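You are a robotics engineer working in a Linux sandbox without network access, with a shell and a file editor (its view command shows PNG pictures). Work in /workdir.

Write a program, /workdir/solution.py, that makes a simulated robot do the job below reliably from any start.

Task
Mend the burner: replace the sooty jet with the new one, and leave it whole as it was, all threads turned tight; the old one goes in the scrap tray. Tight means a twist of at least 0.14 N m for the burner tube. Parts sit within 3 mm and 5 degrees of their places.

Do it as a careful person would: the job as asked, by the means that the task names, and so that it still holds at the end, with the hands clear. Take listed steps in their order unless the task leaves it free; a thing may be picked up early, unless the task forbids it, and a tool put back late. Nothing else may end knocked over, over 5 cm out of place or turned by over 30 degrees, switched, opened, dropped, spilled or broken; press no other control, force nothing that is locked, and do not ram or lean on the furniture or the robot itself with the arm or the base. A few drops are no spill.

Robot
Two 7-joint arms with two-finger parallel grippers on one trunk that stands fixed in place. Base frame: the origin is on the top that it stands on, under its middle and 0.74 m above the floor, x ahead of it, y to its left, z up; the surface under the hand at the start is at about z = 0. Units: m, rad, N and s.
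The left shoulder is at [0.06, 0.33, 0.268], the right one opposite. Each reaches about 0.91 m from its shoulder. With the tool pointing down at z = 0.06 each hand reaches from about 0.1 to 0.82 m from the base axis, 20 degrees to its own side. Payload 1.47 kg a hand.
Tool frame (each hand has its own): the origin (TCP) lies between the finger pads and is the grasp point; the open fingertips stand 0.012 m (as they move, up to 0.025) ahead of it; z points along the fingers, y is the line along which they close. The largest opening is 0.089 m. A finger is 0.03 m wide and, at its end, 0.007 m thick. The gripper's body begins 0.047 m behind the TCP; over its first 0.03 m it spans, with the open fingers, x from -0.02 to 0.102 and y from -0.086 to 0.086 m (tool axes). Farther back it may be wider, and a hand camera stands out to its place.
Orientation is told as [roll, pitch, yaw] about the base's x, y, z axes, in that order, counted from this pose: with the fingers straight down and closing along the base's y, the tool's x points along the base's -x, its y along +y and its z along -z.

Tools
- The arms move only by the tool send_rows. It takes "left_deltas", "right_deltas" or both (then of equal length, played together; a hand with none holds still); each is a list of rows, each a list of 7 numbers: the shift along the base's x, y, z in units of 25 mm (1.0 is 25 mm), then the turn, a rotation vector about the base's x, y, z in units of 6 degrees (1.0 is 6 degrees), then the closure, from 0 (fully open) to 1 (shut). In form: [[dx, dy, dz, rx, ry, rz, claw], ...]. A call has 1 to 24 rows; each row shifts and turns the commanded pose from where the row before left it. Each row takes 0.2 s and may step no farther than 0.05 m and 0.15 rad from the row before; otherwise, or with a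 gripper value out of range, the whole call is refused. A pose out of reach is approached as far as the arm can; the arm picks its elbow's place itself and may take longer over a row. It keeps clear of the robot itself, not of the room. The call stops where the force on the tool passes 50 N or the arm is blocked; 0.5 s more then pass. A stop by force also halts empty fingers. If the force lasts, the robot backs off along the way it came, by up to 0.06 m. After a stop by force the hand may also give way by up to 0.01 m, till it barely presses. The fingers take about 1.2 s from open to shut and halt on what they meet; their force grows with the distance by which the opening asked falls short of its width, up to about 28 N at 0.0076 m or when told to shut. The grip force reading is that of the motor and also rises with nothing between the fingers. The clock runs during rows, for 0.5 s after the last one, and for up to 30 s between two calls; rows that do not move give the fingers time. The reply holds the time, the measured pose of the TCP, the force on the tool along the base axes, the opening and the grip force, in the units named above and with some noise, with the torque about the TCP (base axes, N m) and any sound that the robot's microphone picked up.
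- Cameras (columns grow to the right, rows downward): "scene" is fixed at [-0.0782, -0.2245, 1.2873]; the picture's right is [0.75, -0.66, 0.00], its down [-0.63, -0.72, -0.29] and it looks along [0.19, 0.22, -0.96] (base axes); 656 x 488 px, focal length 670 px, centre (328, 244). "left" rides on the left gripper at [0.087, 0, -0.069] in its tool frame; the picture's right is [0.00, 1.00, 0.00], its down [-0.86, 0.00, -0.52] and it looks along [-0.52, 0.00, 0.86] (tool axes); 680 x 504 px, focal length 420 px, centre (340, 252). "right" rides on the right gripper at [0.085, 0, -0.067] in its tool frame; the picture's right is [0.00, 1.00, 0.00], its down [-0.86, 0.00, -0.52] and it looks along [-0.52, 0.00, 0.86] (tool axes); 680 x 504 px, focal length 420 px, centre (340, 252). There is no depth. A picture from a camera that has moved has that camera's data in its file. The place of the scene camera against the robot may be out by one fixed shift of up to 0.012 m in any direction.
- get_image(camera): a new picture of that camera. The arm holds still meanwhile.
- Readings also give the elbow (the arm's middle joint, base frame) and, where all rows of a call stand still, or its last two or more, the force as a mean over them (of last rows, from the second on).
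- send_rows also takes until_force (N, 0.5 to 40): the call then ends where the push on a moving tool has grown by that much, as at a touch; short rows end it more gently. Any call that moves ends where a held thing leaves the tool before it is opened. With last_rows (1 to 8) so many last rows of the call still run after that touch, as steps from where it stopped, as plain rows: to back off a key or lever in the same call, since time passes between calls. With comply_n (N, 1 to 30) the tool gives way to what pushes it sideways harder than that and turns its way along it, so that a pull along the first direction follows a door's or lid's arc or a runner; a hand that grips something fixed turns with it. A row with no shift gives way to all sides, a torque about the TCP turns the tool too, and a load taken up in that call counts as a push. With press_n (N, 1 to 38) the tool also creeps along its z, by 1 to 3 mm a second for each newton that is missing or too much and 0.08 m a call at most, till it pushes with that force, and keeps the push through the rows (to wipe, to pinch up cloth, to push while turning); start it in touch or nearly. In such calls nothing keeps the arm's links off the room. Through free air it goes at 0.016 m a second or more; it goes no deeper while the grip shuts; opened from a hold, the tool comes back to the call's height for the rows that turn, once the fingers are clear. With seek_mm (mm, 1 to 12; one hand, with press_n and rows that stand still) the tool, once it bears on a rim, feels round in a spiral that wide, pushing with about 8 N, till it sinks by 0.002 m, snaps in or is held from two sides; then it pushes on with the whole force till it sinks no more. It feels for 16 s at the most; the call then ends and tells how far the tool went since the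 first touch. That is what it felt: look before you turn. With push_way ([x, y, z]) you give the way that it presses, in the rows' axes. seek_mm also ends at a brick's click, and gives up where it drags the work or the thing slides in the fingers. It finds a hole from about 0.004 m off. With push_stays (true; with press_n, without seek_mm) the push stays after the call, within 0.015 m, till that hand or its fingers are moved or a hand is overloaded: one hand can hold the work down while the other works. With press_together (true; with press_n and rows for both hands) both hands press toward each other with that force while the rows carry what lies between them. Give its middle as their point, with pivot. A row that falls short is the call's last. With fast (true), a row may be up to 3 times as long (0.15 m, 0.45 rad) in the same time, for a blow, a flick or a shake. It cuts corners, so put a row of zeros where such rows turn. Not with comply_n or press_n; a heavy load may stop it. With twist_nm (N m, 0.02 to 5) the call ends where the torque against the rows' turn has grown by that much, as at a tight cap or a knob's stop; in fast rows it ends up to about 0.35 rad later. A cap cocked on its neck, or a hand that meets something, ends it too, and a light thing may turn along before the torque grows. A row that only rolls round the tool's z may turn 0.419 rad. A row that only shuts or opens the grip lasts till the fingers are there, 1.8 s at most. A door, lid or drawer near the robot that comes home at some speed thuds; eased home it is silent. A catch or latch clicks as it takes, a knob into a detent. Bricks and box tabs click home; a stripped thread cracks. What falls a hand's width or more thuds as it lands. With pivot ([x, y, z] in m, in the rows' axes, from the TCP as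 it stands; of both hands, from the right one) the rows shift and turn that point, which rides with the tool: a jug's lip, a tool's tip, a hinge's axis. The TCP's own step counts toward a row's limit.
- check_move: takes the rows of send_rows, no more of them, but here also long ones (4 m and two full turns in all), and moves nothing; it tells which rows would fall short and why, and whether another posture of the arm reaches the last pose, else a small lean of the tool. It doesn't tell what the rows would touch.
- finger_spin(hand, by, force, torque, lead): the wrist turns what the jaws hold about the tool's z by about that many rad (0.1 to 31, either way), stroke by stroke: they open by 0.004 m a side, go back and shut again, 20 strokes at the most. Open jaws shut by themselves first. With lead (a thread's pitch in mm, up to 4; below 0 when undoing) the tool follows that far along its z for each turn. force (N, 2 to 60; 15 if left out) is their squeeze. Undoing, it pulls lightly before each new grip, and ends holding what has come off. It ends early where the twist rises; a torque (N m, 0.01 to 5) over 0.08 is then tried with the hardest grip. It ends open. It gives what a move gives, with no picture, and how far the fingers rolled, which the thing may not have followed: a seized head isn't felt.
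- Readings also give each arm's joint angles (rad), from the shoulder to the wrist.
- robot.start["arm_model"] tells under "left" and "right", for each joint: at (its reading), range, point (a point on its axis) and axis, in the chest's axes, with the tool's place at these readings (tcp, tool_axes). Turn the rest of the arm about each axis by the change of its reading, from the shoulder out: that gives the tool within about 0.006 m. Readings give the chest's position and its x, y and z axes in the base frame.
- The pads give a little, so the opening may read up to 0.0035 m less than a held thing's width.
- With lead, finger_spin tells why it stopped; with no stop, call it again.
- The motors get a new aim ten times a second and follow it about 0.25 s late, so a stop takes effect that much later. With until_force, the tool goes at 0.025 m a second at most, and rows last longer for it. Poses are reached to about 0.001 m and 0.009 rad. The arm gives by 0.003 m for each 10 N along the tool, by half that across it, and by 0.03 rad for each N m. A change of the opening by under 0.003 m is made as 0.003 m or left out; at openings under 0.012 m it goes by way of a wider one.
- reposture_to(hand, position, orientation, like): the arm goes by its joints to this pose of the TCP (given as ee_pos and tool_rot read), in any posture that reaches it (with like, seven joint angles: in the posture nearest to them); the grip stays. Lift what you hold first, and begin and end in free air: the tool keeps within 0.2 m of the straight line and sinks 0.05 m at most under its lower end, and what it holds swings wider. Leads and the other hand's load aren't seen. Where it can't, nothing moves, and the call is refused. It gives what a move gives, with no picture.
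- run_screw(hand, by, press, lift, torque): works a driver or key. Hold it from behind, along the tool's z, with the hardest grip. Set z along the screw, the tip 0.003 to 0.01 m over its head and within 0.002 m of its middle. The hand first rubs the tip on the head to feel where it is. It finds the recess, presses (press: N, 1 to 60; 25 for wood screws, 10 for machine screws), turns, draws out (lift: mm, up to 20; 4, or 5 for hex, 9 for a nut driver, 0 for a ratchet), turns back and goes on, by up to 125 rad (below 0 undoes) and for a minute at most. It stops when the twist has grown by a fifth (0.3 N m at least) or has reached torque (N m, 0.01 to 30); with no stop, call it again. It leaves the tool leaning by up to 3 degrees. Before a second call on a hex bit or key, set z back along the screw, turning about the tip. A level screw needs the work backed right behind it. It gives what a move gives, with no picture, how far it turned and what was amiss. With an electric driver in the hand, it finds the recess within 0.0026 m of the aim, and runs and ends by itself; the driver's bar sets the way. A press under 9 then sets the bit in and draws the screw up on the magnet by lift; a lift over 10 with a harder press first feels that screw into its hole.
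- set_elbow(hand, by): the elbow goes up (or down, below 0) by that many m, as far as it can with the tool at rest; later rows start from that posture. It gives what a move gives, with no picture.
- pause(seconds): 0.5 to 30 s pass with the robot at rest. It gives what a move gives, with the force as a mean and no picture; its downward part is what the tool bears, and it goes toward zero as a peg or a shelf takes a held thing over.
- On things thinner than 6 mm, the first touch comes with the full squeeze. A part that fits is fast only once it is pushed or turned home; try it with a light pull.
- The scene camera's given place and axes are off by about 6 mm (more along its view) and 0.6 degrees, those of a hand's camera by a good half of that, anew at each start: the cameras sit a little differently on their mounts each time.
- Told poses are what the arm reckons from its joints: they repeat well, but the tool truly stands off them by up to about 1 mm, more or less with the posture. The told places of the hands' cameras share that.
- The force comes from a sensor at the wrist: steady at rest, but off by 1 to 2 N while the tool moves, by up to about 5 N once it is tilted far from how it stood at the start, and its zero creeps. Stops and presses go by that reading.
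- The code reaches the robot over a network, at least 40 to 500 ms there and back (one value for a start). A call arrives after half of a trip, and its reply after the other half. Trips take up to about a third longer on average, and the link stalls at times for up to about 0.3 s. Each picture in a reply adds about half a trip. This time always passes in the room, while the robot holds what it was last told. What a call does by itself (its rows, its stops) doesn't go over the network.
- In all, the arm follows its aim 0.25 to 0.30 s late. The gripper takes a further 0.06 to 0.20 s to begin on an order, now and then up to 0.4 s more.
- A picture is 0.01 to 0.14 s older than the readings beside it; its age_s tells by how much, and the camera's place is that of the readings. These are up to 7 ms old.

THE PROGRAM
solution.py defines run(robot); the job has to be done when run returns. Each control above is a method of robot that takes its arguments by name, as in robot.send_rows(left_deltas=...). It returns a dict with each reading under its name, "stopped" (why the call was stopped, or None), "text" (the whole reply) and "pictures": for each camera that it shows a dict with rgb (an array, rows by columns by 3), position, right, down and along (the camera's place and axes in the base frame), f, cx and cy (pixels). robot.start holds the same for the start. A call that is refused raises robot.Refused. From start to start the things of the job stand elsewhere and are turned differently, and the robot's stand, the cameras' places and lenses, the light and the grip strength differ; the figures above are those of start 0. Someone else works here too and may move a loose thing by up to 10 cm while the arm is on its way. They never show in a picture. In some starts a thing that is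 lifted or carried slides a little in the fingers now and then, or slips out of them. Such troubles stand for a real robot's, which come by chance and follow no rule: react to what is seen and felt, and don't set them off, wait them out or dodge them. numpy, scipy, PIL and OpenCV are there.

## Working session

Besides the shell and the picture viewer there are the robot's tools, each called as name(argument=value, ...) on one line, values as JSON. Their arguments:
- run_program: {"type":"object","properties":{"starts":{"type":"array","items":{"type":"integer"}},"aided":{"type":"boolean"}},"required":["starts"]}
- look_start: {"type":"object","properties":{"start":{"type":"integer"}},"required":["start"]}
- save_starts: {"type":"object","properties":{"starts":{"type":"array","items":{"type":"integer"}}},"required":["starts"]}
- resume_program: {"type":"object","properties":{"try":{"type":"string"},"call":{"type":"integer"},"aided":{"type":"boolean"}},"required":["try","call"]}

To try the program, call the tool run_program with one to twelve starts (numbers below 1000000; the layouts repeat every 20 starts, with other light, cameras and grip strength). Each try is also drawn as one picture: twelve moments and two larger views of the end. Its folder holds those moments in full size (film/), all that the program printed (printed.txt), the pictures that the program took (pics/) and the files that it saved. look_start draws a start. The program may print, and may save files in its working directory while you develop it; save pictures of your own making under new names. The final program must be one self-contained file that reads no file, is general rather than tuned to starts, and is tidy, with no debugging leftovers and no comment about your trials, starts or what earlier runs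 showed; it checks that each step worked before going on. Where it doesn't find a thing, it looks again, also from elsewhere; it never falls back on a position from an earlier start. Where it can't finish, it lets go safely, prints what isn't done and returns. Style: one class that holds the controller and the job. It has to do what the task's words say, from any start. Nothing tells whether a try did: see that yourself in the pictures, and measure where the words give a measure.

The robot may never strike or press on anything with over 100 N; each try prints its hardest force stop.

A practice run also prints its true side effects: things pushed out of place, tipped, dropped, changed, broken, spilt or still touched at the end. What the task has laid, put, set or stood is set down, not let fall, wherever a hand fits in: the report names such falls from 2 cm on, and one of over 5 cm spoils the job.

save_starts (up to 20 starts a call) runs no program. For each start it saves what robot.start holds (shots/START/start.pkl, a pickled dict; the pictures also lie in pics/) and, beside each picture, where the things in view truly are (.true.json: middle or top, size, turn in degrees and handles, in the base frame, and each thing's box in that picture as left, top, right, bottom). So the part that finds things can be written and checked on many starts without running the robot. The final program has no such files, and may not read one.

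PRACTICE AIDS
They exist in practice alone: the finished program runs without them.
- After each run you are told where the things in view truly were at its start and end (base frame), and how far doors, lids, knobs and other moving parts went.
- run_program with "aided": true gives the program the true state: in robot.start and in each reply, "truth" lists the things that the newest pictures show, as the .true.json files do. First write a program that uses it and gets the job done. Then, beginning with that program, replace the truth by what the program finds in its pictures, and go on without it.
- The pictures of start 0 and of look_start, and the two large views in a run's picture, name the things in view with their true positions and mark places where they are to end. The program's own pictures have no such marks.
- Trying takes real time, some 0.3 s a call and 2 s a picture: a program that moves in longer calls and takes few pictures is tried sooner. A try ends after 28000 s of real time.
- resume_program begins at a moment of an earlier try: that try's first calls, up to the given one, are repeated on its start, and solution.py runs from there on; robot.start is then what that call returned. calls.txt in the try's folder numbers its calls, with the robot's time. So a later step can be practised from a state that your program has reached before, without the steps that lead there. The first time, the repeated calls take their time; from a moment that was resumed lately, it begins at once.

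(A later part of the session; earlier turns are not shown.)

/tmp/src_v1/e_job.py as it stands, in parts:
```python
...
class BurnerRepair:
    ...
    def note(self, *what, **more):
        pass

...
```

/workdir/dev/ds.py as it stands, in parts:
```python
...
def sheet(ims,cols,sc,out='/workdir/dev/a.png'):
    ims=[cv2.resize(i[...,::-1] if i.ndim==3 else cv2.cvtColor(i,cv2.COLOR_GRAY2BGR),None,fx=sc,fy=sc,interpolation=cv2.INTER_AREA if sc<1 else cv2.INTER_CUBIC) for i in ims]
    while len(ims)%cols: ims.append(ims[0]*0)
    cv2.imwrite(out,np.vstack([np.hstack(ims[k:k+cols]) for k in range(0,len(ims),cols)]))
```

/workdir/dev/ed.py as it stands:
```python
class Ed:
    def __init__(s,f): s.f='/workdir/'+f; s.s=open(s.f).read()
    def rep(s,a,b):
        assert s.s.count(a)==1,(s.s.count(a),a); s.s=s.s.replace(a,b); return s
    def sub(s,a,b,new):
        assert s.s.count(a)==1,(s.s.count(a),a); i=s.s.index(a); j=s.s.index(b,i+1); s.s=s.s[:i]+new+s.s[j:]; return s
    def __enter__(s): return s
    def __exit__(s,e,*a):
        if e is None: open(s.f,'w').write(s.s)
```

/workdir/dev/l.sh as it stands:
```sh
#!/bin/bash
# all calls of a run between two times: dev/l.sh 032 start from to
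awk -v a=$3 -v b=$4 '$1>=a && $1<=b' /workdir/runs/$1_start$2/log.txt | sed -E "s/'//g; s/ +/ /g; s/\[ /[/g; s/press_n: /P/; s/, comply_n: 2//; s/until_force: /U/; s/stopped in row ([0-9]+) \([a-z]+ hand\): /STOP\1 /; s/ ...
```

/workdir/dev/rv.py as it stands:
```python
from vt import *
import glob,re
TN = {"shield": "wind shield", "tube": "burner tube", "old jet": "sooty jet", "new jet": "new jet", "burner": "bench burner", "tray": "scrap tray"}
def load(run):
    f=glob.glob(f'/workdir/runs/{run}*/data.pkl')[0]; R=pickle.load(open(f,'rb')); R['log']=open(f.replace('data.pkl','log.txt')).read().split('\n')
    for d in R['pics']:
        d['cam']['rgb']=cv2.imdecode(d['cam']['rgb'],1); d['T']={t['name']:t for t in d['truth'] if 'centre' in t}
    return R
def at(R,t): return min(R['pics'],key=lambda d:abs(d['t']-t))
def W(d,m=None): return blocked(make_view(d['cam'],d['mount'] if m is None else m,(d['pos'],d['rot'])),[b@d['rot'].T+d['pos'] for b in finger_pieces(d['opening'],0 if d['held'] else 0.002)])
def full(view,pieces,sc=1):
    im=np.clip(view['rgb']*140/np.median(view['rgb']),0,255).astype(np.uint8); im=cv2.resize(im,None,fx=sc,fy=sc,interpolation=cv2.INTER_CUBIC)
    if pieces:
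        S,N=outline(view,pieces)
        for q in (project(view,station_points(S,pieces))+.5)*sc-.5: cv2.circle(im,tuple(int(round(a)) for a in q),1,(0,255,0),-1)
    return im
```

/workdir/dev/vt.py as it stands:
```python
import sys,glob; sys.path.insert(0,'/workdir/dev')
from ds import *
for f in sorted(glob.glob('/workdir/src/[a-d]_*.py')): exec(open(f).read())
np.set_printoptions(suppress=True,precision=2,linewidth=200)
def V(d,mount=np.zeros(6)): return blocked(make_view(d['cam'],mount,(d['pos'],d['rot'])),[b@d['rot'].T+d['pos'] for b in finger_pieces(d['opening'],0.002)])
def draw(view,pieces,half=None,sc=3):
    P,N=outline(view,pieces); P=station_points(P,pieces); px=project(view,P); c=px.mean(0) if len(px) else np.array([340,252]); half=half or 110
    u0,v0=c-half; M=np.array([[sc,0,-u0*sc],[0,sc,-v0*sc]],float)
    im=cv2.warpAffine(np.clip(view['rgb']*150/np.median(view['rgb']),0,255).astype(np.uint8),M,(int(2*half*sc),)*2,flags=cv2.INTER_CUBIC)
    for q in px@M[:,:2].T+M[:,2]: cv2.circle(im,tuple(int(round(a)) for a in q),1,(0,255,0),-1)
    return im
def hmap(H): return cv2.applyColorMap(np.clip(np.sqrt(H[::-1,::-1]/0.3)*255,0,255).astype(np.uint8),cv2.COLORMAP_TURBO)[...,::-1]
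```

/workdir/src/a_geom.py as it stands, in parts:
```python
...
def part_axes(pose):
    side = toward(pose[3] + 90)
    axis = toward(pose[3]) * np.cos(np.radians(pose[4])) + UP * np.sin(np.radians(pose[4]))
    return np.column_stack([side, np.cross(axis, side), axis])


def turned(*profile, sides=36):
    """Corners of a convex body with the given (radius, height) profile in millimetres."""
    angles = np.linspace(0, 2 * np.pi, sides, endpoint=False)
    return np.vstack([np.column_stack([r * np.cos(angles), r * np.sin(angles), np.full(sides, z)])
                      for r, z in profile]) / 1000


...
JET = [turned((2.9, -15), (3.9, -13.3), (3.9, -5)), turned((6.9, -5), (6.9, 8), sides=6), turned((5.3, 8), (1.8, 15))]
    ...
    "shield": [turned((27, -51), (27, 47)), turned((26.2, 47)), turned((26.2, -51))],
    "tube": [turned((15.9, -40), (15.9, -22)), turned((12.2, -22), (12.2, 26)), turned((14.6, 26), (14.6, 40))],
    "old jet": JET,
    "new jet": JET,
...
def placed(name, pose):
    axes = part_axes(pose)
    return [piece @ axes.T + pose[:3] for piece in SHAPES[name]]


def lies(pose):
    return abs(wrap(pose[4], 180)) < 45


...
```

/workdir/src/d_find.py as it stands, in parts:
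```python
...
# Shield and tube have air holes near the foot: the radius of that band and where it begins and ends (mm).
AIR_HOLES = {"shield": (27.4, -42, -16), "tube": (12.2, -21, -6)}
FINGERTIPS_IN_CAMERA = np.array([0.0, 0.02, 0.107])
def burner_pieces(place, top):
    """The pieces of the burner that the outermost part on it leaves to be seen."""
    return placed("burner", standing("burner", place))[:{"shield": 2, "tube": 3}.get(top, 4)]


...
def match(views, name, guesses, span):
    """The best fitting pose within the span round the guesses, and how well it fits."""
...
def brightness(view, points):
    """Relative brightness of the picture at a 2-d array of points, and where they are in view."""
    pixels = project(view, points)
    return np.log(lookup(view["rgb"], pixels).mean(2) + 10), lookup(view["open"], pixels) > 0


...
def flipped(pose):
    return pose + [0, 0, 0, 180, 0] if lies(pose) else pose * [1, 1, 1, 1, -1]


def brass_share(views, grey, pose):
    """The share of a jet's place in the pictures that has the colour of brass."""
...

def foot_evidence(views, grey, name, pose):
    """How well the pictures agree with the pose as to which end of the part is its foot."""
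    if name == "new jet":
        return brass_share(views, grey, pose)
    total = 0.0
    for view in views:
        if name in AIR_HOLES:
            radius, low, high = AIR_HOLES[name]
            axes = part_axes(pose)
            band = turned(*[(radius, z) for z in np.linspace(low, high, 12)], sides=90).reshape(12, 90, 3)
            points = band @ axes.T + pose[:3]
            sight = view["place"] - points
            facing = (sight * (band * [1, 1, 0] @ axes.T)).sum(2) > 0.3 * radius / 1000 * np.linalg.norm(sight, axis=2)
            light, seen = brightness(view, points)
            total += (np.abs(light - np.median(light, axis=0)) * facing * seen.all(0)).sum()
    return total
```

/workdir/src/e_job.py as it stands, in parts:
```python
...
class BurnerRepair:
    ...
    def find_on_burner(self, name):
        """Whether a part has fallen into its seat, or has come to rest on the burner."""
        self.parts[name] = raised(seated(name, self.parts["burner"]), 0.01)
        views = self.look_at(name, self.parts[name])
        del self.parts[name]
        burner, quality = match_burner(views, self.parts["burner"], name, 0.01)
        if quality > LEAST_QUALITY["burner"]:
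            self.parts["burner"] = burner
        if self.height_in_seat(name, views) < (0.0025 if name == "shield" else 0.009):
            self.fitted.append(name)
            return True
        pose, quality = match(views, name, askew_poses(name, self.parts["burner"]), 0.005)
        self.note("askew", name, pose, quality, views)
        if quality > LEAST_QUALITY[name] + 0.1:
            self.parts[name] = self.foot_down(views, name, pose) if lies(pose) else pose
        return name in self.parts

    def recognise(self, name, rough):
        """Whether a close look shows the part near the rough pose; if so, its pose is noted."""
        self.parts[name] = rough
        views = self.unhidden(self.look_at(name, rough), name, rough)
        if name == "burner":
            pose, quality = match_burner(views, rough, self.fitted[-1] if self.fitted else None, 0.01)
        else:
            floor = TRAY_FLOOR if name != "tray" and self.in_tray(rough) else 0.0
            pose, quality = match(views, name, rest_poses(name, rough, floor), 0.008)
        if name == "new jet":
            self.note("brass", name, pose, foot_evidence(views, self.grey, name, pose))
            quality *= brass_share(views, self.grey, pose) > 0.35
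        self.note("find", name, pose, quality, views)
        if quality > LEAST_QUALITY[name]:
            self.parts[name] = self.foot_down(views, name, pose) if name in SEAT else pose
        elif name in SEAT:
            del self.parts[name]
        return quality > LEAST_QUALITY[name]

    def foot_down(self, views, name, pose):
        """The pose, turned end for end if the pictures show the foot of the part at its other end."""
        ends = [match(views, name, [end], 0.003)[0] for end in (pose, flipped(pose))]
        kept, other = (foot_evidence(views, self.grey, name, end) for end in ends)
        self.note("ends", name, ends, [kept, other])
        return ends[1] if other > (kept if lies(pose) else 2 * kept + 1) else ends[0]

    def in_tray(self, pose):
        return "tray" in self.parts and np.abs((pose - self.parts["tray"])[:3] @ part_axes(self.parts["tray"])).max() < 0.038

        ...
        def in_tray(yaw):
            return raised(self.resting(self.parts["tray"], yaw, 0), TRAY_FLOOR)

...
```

View /workdir/dev/a.png

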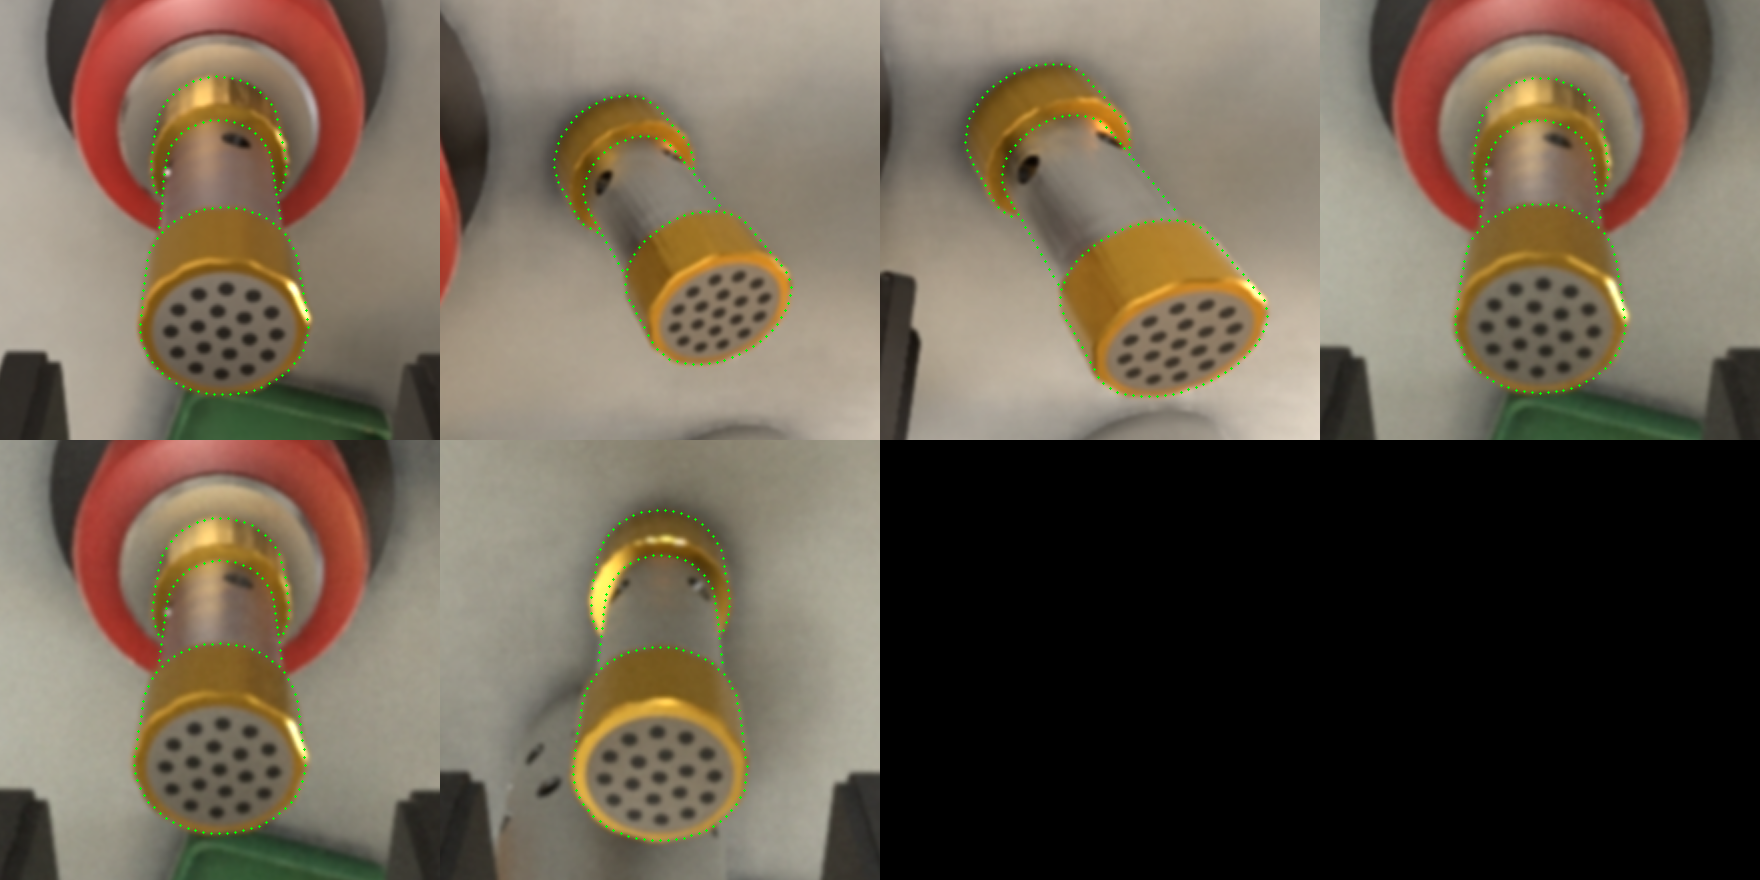

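```bash
cd /workdir/dev; cat > x.py <<'EOF'
from ed import Ed
with Ed('src/a_geom.py') as e:
    e.sub('    "tube": [turned((15.9','    "old jet": JET,','''    "tube": [turned((14.5, -40), (15.5, -38.9), (15.5, -20)), turned((12.2, -20), (12.2, 24)),
             turned((14.1, 24), (14.1, 40.7))],
''')
with Ed('src/d_find.py') as e:
    e.s=e.s[:e.s.index('def foot_evidence')]+'''def hole_evidence(views, name, pose):
    """How much the pictures show of air holes where a shield or tube in this pose has them."""
    radius, low, high = AIR_HOLES[name]
    axes = part_axes(pose)
    band = turned(*[(radius, z) for z in np.linspace(low, high, 12)], sides=90).reshape(12, 90, 3)
    points, outward = band @ axes.T + pose[:3], band * [1, 1, 0] @ axes.T * 1000 / radius
    total = 0.0
    for view in views:
        sight = view["place"] - points
        facing = (sight * outward).sum(2) > 0.3 * np.linalg.norm(sight, axis=2)
        light, seen = brightness(view, points)
        total += (np.abs(light - np.median(light, axis=0)) * facing * seen.all(0)).sum()
    return total


def foot_down(views, name, pose):
    """The pose, turned end for end if the pictures show the foot of the part at its other end."""
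    ends, evidence = zip(*(match(views, name, [end], 0.003) for end in (pose, flipped(pose))))
    if name in AIR_HOLES:
        evidence = [hole_evidence(views, name, end) for end in ends]
    return ends[int(evidence[1] > (evidence[0] if lies(pose) else 2 * evidence[0] + 1))]
'''
    e.rep('"tube": (12.2, -21, -6)','"tube": (12.2, -19, -5)')
with Ed('src/e_job.py') as e:
    e.sub('    def foot_down(self','    def in_tray(self','')
    e.rep('self.foot_down(views, name, pose) if lies','foot_down(views, name, pose) if lies')
    e.rep('self.foot_down(views, name, pose) if name','foot_down(views, name, pose) if name')
    e.rep('''            self.note("brass", name, pose, foot_evidence(views, self.grey, name, pose))
''','''            self.note("brass", name, pose, brass_share(views, self.grey, pose))
''')
EOF
python x.py; cd ..; dev/b.sh "RESUME=('035_start116','fit_new_jet')"; cat runs/035_start116/calls.txt | sed -n '120,132p' | cut -c1-120
```

```text
120 182.7 s check_move
121 184.9 s send_rows
122 184.9 s get_image
123 186.1 s send_rows
124 188.4 s send_rows
125 189.6 s send_rows
126 190.6 s send_rows
127 191.4 s send_rows
128 191.5 s get_image
129 191.9 s check_move
130 197.4 s send_rows
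131 199.6 s send_rows
132 200.4 s send_rows
```

resume_program(try="035_start116", call=128, aided=true)

```text
start 116: the program ran to its end; ended at 356 s after 119 calls; force stops 0; side effects: none; picture: runs/036_start116/film.png
truly, at the start (base frame, m): wind shield middle [0.335, 0.145, 0.109], turned -90.0 degrees; new jet middle [0.221, -0.048, 0.006], turned -104.0 degrees; burner tube middle [0.335, 0.145, 0.104], turned -90.0 degrees; scrap tray top [0.265, 0.305, 0.004], turned -90.0 degrees; bench burner middle [0.335, 0.145, 0.038], turned -90.0 degrees; small gas can middle [0.315, -0.135, 0.07], turned -90.0 degrees; burner leaflet middle [0.616, 0.111, 0.133], turned -90.0 degrees; scrap tray middle [0.265, 0.305, 0.009], turned -90.0 degrees
truly, at the end (base frame, m): wind shield middle [0.334, 0.146, 0.109], turned -87.0 degrees; burner tube middle [0.334, 0.146, 0.104], turned -130.0 degrees; sooty jet middle [0.267, 0.311, 0.019], turned -91.0 degrees; scrap tray top [0.265, 0.306, 0.004], turned -90.0 degrees; bench burner middle [0.334, 0.146, 0.038], turned -82.0 degrees; scrap tray middle [0.265, 0.306, 0.009], turned -90.0 degrees; burner leaflet middle [0.616, 0.111, 0.133], turned -90.0 degrees; small gas can middle [0.315, -0.135, 0.07], turned -90.0 degrees
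The burner is mended.
t 356.2
```

```bash
cd /workdir; W=200 dev/l.sh 036 116 0 999 | grep -v " pic " | grep -v check:
```

```text
 0.0 ## fit_new_jet call 128
 195.1 r n13 p=[210.8 -42.5 66.5] r=[0. 14.9 150.1] F=[-0.1, 0.4, -0.1] Tz=-0.01 op=28.1 q7=116 
 195.9 r n1 p=[211. -42.1 65.1] r=[-0.1 14.8 150. ] F=[-0.5, -0.2, 0.0] Tz=0.02 op=28.1 q7=116 
 195.9 # confirm new jet [220.4 -46.3 6. 150.2 0. ] q=0.70 err [-0.6 1.7 0. ] y-104 t90
 197.0 r n1 p=[211.9 -40.4 51.8] r=[-0.1 14.9 150. ] F=[-0.1, 0.0, 0.1] Tz=0.0 op=28.1 q7=120 
 197.8 r n1 p=[212.4 -41.5 50.4] r=[0.2 15.3 150.6] F=[-0.1, 0.3, -0.1] Tz=-0.01 op=28.1 q7=120 
 199.7 r n5 {U3.0} p=[211.4 -41.1 28.1] r=[0.2 15.2 150.6] F=[-0.2, 0.2, 0.5] Tz=-0.01 op=28.1 q7=126 STOP5 the force on the tool changed by as much as was asked; the commanded pose now lies on the ro
 200.5 r n1 p=[211.3 -41.2 29.3] r=[0.2 15.2 150.6] F=[-0.2, 0.0, -0.1] Tz=-0.01 op=28.1 q7=126 
 201.9 r n1 p=[211.7 -41.6 29.1] r=[-0.1 15.2 150.5] F=[-0.2, -0.1, -0.2] Tz=0.01 op=13.6 q7=126 
 205.3 r n10 p=[435.2 -66.6 54.4] r=[-0.2 15.1 119.9] F=[0.2, 0.0, -0.2] Tz=0.0 op=13.6 q7=121 
 208.1 r n11 {U2.5} p=[435.4 -66.5 29.2] r=[-0.1 15.1 119.9] F=[-0.4, 0.3, 0.4] Tz=0.01 op=13.6 q7=124 STOP11 the force on the tool changed by as much as was asked; the commanded pose now lies on the 
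 209.3 r n1 p=[435.3 -66.5 29.1] r=[-0.1 15.1 119.9] F=[-0.3, 0.1, -0.1] Tz=0.0 op=28.4 q7=124 
 210.1 r n1 p=[435. -67. 67.] r=[-0.2 15. 119.9] F=[-0.3, -0.2, -0.2] Tz=0.0 op=28.4 q7=120 
 210.1 # confirm new jet [441.1 -74.4 6. 118.1 0. ] q=0.67 err [1.1 1.6 0. ] y-137 t90
 212.1 r n5 p=[436.8 -66.3 67.1] r=[0. 45.1 118.4] F=[-0.5, 0.1, 0.1] Tz=0.03 op=28.4 q7=144 
 212.1 # confirm new jet [440.9 -75.1 6. 117.9 0. ] q=0.73 err [0.9 0.9 0. ] y-137 t90
 213.2 r n1 p=[437.1 -67. 53.3] r=[0.1 45.2 117.9] F=[-0.4, 0.4, -0.1] Tz=0.01 op=28.4 q7=145 
 214.9 r n5 {U3.0} p=[436.7 -67.1 29.4] r=[0. 45.1 117.9] F=[-0.4, 0.2, -0.2] Tz=0.03 op=28.4 q7=147 
 216.3 r n1 p=[436.6 -67.2 29.3] r=[0. 45.1 117.9] F=[-0.3, -0.1, -0.2] Tz=0.04 op=13.6 q7=147 
 220.3 r n16 p=[347.1 125. 116. ] r=[-0.2 -44.8 120.1] F=[-0.3, 0.2, -0.1] Tz=-0.01 op=13.6 q7=61 
 220.3 # grip new jet [335.4 145.3 107.6 120. 90.1] q=0.36 err [0.4 0.3 0.6] y-60 t0 BEFORE err [0.5 0.2 -0. ] y-60 t0
 220.3 # confirm burner [336.2 146.4 38. 0. 90. ] q=0.46 err [1.2 1.4 0. ] y-90 t0
 221.3 r n1 p=[348. 123.9 115.1] r=[-0.2 -44.7 120.1] F=[-0.2, 0.0, -0.1] Tz=-0.02 op=13.6 q7=61 
 222.2 r n1 p=[348.3 126.3 116.3] r=[0.5 -44.8 119.5] F=[-0.4, -0.1, -0.2] Tz=-0.04 op=13.6 q7=62 
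 224.8 r n13 {U3.0} p=[347.6 125.8 99.8] r=[0.6 -44.8 119.5] F=[-0.6, -0.5, -0.1] Tz=-0.02 op=13.6 q7=60 STOP10 the force on the tool changed by as much as was asked; the commanded pose now lies on th
 226.4 r n5 {P7} p=[347.5 125.5 96.4] r=[0.5 -45. 119.8] F=[-1.7, -2.5, 5.2] Tz=0.05 op=13.6 q7=59 
 228.0 r n5 {P1} p=[347.4 125.4 96.4] r=[0.5 -45. 119.6] F=[-1.2, 0.4, 3.3] Tz=-0.03 op=13.6 q7=59 
 229.2 r n1 p=[347.5 125.2 95.3] r=[-0.1 -44.4 120. ] F=[-0.3, 0.4, 0.0] Tz=0.0 op=27.5 q7=59 
 230.2 r n2 p=[347.2 124.6 135.8] r=[0.3 -44.4 119.6] F=[-0.4, 0.3, -0.1] Tz=-0.02 op=27.5 q7=64 
 232.5 r n7 p=[336.4 145.3 149.7] r=[-0.1 -0.3 119.5] F=[-0.3, 0.1, -0.1] Tz=-0.01 op=27.5 q7=125 
 232.5 # confirm burner [336.1 146.6 38. 0. 90. ] q=0.81 err [0.1 0.6 0. ] y-90 t0
 232.5 # seat new jet [336.4 146.4 89.2 0. 90. ] q=0.61 err [0.4 0.4 2.2] y-60 t1
 233.5 r n1 p=[336.1 146.5 137.4] r=[-0.1 -0.3 119.6] F=[-0.1, 0.1, -0.2] Tz=0.0 op=27.5 q7=125 
 235.1 r n5 {U3.0} p=[336. 146.3 112.9] r=[-0.1 -0.3 119.6] F=[-0.2, 0.0, 0.3] Tz=0.0 op=27.5 q7=125 
 236.5 r n1 p=[336.1 146.3 112.9] r=[-0.1 -0.3 119.6] F=[-0.2, 0.3, 0.2] Tz=-0.01 op=13.9 q7=125 
 238.7 r n8 {P18} p=[335.6 146.3 106.8] r=[-0.1 -0.2 119.6] F=[-1.7, -1.9, 13.2] Tz=0.0 op=13.6 q7=125 heard: snap
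 240.3 r n5 {P1} p=[335.6 146.1 106.8] r=[0. -0.2 119.6] F=[0.7, 2.3, 2.6] Tz=0.0 op=13.6 q7=125 
 241.5 r n1 p=[335.1 144.8 104.8] r=[0.5 -0.2 119.6] F=[-0.4, 0.0, 0.0] Tz=0.0 op=27.5 q7=125 
 242.5 r n2 p=[335.9 145.3 149.4] r=[-0.2 0.1 120.1] F=[-0.3, 0.1, 0.1] Tz=0.0 op=27.5 q7=124 
 242.5 # confirm burner [336.3 146.9 38. 0. 90. ] q=0.83 err [0.3 0.9 0. ] y-90 t0
 242.5 # seat new jet [336.3 146.9 83.3 0. 90. ] q=0.47 err [0.3 0.9 2.3] y-60 t1
 242.5 ## screw_on_tube call 170
 245.3 r n9 p=[185.9 90.4 127. ] r=[-0.1 0.1 -179.9] F=[-0.1, -0.2, 0.3] Tz=0.0 op=46.4 q7=75 
 245.3 # confirm tube [185.1 91.4 40. 0. 90. ] q=0.70 err [0.1 0.4 0. ] y149 t0
 246.3 r n1 p=[185.4 91.7 113.3] r=[0. 0.1 -179.9] F=[-0.3, 0.0, -0.2] Tz=0.0 op=46.4 q7=76 
 248.3 r n7 {U3.0} p=[185.2 91.4 78.7] r=[0. 0.1 -179.9] F=[-0.5, 0.3, 0.2] Tz=0.0 op=46.4 q7=78 
 249.7 r n1 p=[185.1 91.2 78.5] r=[0. 0.1 -179.9] F=[-0.5, -0.4, 0.4] Tz=0.0 op=28.7 q7=78 
 253.3 r n13 p=[336.6 146. 192.6] r=[0. 0.1 -108.3] F=[-0.4, 0.1, -1.0] Tz=0.0 op=28.4 q7=-6 
 254.1 r n1 p=[336.1 147.1 192. ] r=[0. 0.1 -107.8] F=[-0.4, -0.1, -1.1] Tz=-0.01 op=28.4 q7=-6 
 254.1 # grip tube [336.2 147.3 150.6 252.2 89.7] q=0.56 err [0.2 0.3 -0.4] y-137 t0 BEFORE err [0.1 0.1 2.5] y-137 t0
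 254.1 # confirm burner [335.2 146.3 38. 0. 90. ] q=0.79 err [-0.8 0.3 0. ] y-90 t0
 255.1 r n1 p=[335.3 146.7 194.8] r=[0. 0.1 -107.8] F=[-0.5, 0.1, -0.9] Tz=0.0 op=28.4 q7=-6 
 256.1 r n1 p=[334.1 146.4 175.6] r=[0. 0.1 -107.8] F=[-0.4, 0.0, -1.0] Tz=-0.01 op=28.4 q7=-6 
 256.9 r n1 p=[336.2 146. 175. ] r=[0. 0.1 -107.8] F=[-0.4, 0.1, -0.8] Tz=0.0 op=28.4 q7=-6 
 259.5 r n10 {U3.0} p=[335.8 145.2 149.6] r=[-0.1 0.2 -107.8] F=[-1.0, -1.2, 0.2] Tz=0.01 op=28.4 q7=-5 STOP10 the force on the tool changed by as much as was asked; the commanded pose now lies on the
 261.2 r n5 {P10} p=[335.9 145.4 149.6] r=[-0.1 0. -108.2] F=[-1.7, -2.0, 7.3] Tz=-0.01 op=28.4 q7=-5 
 262.8 r n5 {P10} p=[335.9 145.4 149.6] r=[-0.1 0. -108.3] F=[-0.7, -2.2, 10.2] Tz=-0.01 op=28.4 q7=-5 
 266.1 r n10 {P10, twist_nm: 0.08} p=[335.7 145.3 148.9] r=[-0.1 -0.3 108.6] F=[-0.9, 0.8, 8.8] Tz=0.01 op=28.4 q7=132 
 267.4 r n3 {P1} p=[335.5 145. 149. ] r=[-0.2 -0.4 108.5] F=[1.7, 3.2, -0.3] Tz=0.03 op=28.4 q7=132 
 268.8 r n1 p=[335. 143.6 147.9] r=[0.6 -0.4 108.1] F=[-0.4, 0.2, 0.0] Tz=0.0 op=45.5 q7=132 
 271.9 r n12 p=[334.8 143.5 147.9] r=[0.1 0.8 12.2] F=[-0.3, 0.3, 0.0] Tz=0.01 op=45.5 q7=-119 
 271.9 # confirm burner [335.8 145.3 38. 0. 90. ] q=0.71 err [0.8 0.3 0. ] y-90 t0
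 272.8 r n1 p=[335.6 145. 142.5] r=[0.2 0.1 11.8] F=[-0.3, 0.0, -0.1] Tz=0.01 op=45.5 q7=-118 
 275.0 r n1 p=[335.6 145.1 142.7] r=[0.3 0.1 11.8] F=[-1.2, 2.4, 1.6] Tz=-0.01 op=28.4 q7=-118 
 276.6 r n5 {P10} p=[335.6 145.2 142.7] r=[0.2 0. 11.8] F=[-1.3, 0.1, 8.6] Tz=0.0 op=28.4 q7=-118 
 282.0 r n18 {P10, twist_nm: 0.08} p=[335.6 145.3 141.6] r=[0. -0.2 107.6] F=[-0.2, 1.6, 8.7] Tz=0.03 op=28.4 q7=133 
 283.2 r n3 {P1} p=[335.3 145.1 141.6] r=[0. -0.1 107.6] F=[-0.4, 3.5, 0.9] Tz=0.04 op=28.4 q7=133 
 284.4 r n1 p=[334.9 143.7 140.2] r=[0.6 0. 107.7] F=[-0.2, 0.1, 0.0] Tz=0.0 op=46.4 q7=133 
 287.6 r n13 p=[333.8 144.4 140.5] r=[-0.3 0.5 12.4] F=[-0.4, 0.3, 0.3] Tz=0.0 op=46.4 q7=-118 
 287.6 # confirm burner [335.7 144.8 38. 0. 90. ] q=0.69 err [0.7 -0.2 0. ] y-89 t0
 288.6 r n1 p=[336.3 144.7 142.4] r=[0.3 0. 11.5] F=[-0.6, 0.3, -0.2] Tz=0.01 op=46.4 q7=-117 
 290.0 r n1 p=[336.7 145.2 142.7] r=[0.3 0. 11.6] F=[-0.6, 2.5, 0.0] Tz=0.0 op=28.7 q7=-117 
 291.6 r n5 {P10} p=[336.7 145.4 142.7] r=[0.1 0.1 11.5] F=[0.0, 0.6, 7.4] Tz=0.02 op=28.7 q7=-117 
 295.8 r n18 {P10, twist_nm: 0.08} p=[335. 146.1 141.4] r=[-0.1 -0.1 108.3] F=[-0.4, 3.7, 8.7] Tz=0.01 op=28.7 q7=133 
 297.0 r n3 {P1} p=[334.9 146.2 141.4] r=[-0.1 -0.1 108.2] F=[0.4, 3.2, 1.7] Tz=0.02 op=28.7 q7=133 
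 298.3 r n1 p=[334.4 145.1 139.7] r=[0.4 0.5 108.3] F=[-0.3, 0.2, 0.0] Tz=0.0 op=46.4 q7=133 
 301.3 r n12 p=[333.4 145. 139.9] r=[-0.4 0.3 11.9] F=[-0.2, 0.1, 0.3] Tz=-0.01 op=46.4 q7=-117 
 301.3 # confirm burner [335.6 145.2 38. 0. 90. ] q=0.69 err [0.6 0.2 0. ] y-89 t0
 302.4 r n1 p=[336.7 145. 142.9] r=[0.2 0. 11.8] F=[-0.2, -0.2, 0.4] Tz=0.0 op=46.4 q7=-117 
 303.2 r n1 p=[335.1 145.2 141.6] r=[-0.4 -0.1 11.7] F=[-0.1, 0.1, 0.2] Tz=0.0 op=46.4 q7=-117 
 304.6 r n1 p=[335.2 145.2 141.8] r=[-0.4 -0.1 11.7] F=[0.0, -0.7, 0.4] Tz=0.01 op=28.4 q7=-117 
 306.2 r n5 {P10} p=[335.2 145.2 141.8] r=[-0.3 -0.2 11.7] F=[-0.6, 0.5, 7.6] Tz=-0.02 op=28.4 q7=-117 
 311.6 r n18 {P10, twist_nm: 0.08} p=[335.4 144.9 140.4] r=[-0.1 0.1 108.3] F=[-0.9, 0.4, 9.1] Tz=0.03 op=28.4 q7=133 
 312.8 r n3 {P1} p=[335.3 145. 140.4] r=[-0.2 0.1 108.2] F=[1.6, 2.6, 1.0] Tz=-0.01 op=28.4 q7=133 
 314.0 r n1 p=[334.1 142.8 139.1] r=[0.2 0.5 108.3] F=[-0.1, 0.1, 0.2] Tz=0.0 op=46.4 q7=133 
 317.0 r n12 p=[334.8 143. 138.8] r=[-0.5 0.1 12.1] F=[-0.3, 0.0, -0.3] Tz=0.01 op=46.4 q7=-117 
 317.0 # confirm burner [335.6 145.2 38. 0. 90. ] q=0.72 err [0.6 0.2 0. ] y-89 t0
 318.0 r n1 p=[335. 145.2 143.1] r=[0. 0.2 11.9] F=[-0.4, 0.2, -0.5] Tz=0.0 op=46.4 q7=-117 
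 319.4 r n1 p=[334.9 144.9 142.9] r=[-0.1 0.2 11.9] F=[-0.2, -0.7, 0.2] Tz=0.0 op=28.7 q7=-117 
 321.0 r n5 {P10} p=[334.9 144.9 142.9] r=[0. 0.1 11.9] F=[-1.2, -0.6, 9.1] Tz=-0.02 op=28.7 q7=-117 
 323.6 r n18 {P10, twist_nm: 0.08} p=[335.1 145.1 142.5] r=[-0.1 0.4 -118.1] F=[-1.5, -0.8, 0.8] Tz=-0.14 op=28.7 q7=5 STOP11 the torque grew by the amount asked; the commanded pose is now the measure
 324.4 r n1 {P10} p=[334.8 146.4 142.1] r=[-0.1 0.4 -121.6] F=[-3.1, -2.5, 5.6] Tz=0.17 op=28.7 q7=8 
 325.2 r n1 {P10} p=[334.8 146.4 142.1] r=[0. 0.5 -125.7] F=[-3.0, -2.9, 8.5] Tz=0.25 op=28.7 q7=12 
 326.0 r n1 {P10} p=[334.8 146.4 142. ] r=[-0.1 1. -129.2] F=[-1.1, 0.1, 6.4] Tz=0.37 op=28.7 q7=16 
 326.0 # torques [0.17, 0.25, 0.37]
 327.6 r n5 {P1} p=[334.9 146.1 142. ] r=[-0.1 0.9 -129.2] F=[-0.6, 2.0, 2.7] Tz=0.05 op=28.7 q7=16 
 328.8 r n1 p=[335.3 144.8 140.3] r=[-0.2 0.5 -129.2] F=[-0.1, 0.4, 0.0] Tz=0.0 op=45.5 q7=16 
 329.8 r n2 p=[334.1 144.7 190.3] r=[0.1 0.7 -129.2] F=[-0.4, 0.3, -0.3] Tz=0.0 op=45.5 q7=14 
 330.6 r n1 p=[335.9 144.4 190.1] r=[0.1 0.7 -129.2] F=[-0.2, 0.2, -0.2] Tz=-0.01 op=45.5 q7=14 
 330.6 # confirm burner [333.9 146.6 38. 0. 90. ] q=0.85 err [-0.1 0.6 0. ] y-82 t0
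 330.6 # seat tube [334. 146.8 104.6 0. 90. ] q=0.75 err [0. 0.8 0.6] y-130 t0
 330.6 ## put_shield_back call 228
 333.3 r n8 p=[244.9 91.3 146. ] r=[-0.2 -0.1 -90. ] F=[-0.5, 0.0, -0.3] Tz=0.0 op=80.3 q7=-22 
 333.3 # confirm shield [244.1 91.1 51. 55.5 90. ] q=0.52 err [-0.9 0.1 0. ] y-65 t0
 334.3 r n1 p=[245.4 91.6 131.6] r=[-0.2 -0.1 -90. ] F=[-0.3, 0.1, 0.0] Tz=0.0 op=80.3 q7=-21 
 335.1 r n1 p=[244.1 91.1 132.8] r=[0.3 0.1 -90. ] F=[-0.2, 0.3, 0.1] Tz=0.0 op=80.3 q7=-21 
 337.9 r n11 {U3.0} p=[243.9 90.6 78. ] r=[0.2 0. -90. ] F=[-0.1, 0.0, 0.1] Tz=0.0 op=80.3 q7=-16 
 339.8 r n1 p=[244. 90.8 78.3] r=[0.3 0.1 -90. ] F=[-0.5, 0.0, 0.3] Tz=0.01 op=55.1 q7=-16 
 342.3 r n9 p=[333.6 146.2 242.3] r=[0.3 0. -115.5] F=[-0.5, 0.4, -0.7] Tz=-0.01 op=55.1 q7=1 
 342.3 # grip shield [333.6 146.3 214.4 244.5 90.3] q=0.43 err [-0.4 0.3 0.4] y-88 t0 BEFORE err [-0.3 0.4 1. ] y-88 t0
 342.3 # confirm burner [333.8 146.4 38. 0. 90. ] q=0.81 err [-0.2 0.4 0. ] y-82 t0
 343.3 r n1 p=[333.8 145.7 241.6] r=[0. 0.3 -115.4] F=[-0.1, 0.0, -1.0] Tz=0.0 op=55.1 q7=1 
 344.1 r n1 p=[333.9 145.9 234.5] r=[0. 0.4 -115.4] F=[-0.4, 0.2, -0.8] Tz=0.0 op=55.1 q7=1 
 349.1 r n21 {U3.0} p=[333.8 146.3 136.6] r=[0. 0.4 -115.4] F=[-0.2, 0.0, 0.4] Tz=0.0 op=55.1 q7=3 STOP21 the force on the tool changed by as much as was asked; the commanded pose now lies on the rows
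 350.7 r n5 {P4} p=[333.8 146.3 136.6] r=[0.1 0.5 -115.4] F=[1.0, 0.6, 2.1] Tz=0.0 op=55.1 q7=3 
 352.3 r n5 {P1} p=[333.6 145.8 137. ] r=[0. 0.3 -115.4] F=[0.3, -0.2, -1.0] Tz=0.0 op=55.1 q7=3 
 353.5 r n1 p=[333.6 145.9 137. ] r=[0. 0.3 -115.4] F=[-0.2, 0.0, 0.0] Tz=0.0 op=80.3 q7=3 
 354.6 r n2 p=[333.9 145.9 207.6] r=[0. 0.4 -115.4] F=[0.0, 0.0, 0.1] Tz=0.0 op=80.3 q7=1 
 354.6 # confirm burner [334.1 146.4 38. 0. 90. ] q=0.87 err [0.1 0.4 0. ] y-82 t0
 354.6 # seat shield [333.5 146.2 108.7 0. 90. ] q=0.55 err [-0.5 0.2 -0.3] y-87 t0
 356.2 r n4 f p=[333.1 146. 330. ] r=[0. 0.3 -115.4] F=[-0.3, 0.0, -0.1] Tz=0.0 op=80.3 q7=0 
```

View /workdir/runs/036_start116/film.png

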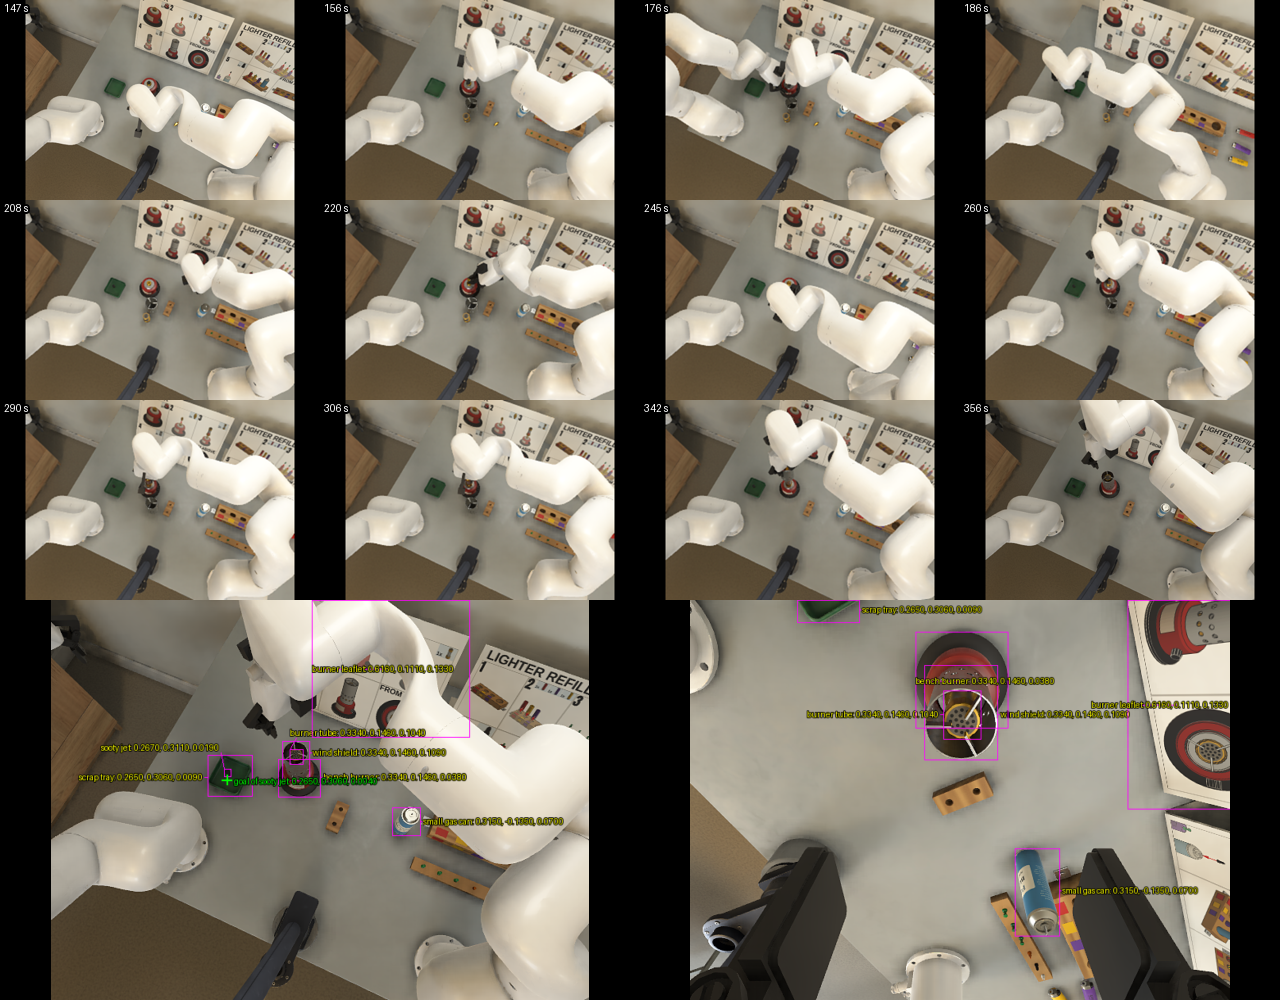

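```bash
cd /workdir/dev; cat > t11.py <<'EOF'
from rv import *
R=load('036'); ims=[]
for t in (220.3,232.5,242.5):
    d=at(R,t); v=W(d); b=np.r_[d['T']['bench burner']['centre'],0,90]; j=d['T']['new jet']; print(j)
    pc=burner_pieces(b,None)+placed('new jet',np.r_[j['centre'],j['yaw'],90])
    ims.append(full(v,pc)); ims.append(cv2.resize(draw(v,placed('new jet',np.r_[j['centre'],j['yaw'],90]),half=63,sc=4),(504,504)))
sheet([np.hstack(ims[k:k+2]) for k in (0,2,4)],1,1)
EOF
python t11.py
```

```text
{'name': 'new jet', 'centre': [0.335, 0.145, 0.107], 'size': [0.012, 0.014, 0.03], 'yaw': -60.0, 'tilt': 0, 'foot_top_z': [0.092, 0.122]}
{'name': 'new jet', 'centre': [0.336, 0.146, 0.087], 'size': [0.012, 0.014, 0.03], 'yaw': -60.0, 'tilt': 1, 'foot_top_z': [0.072, 0.102]}
{'name': 'new jet', 'centre': [0.336, 0.146, 0.081], 'size': [0.012, 0.014, 0.03], 'yaw': -60.0, 'tilt': 1, 'foot_top_z': [0.066, 0.096]}
```

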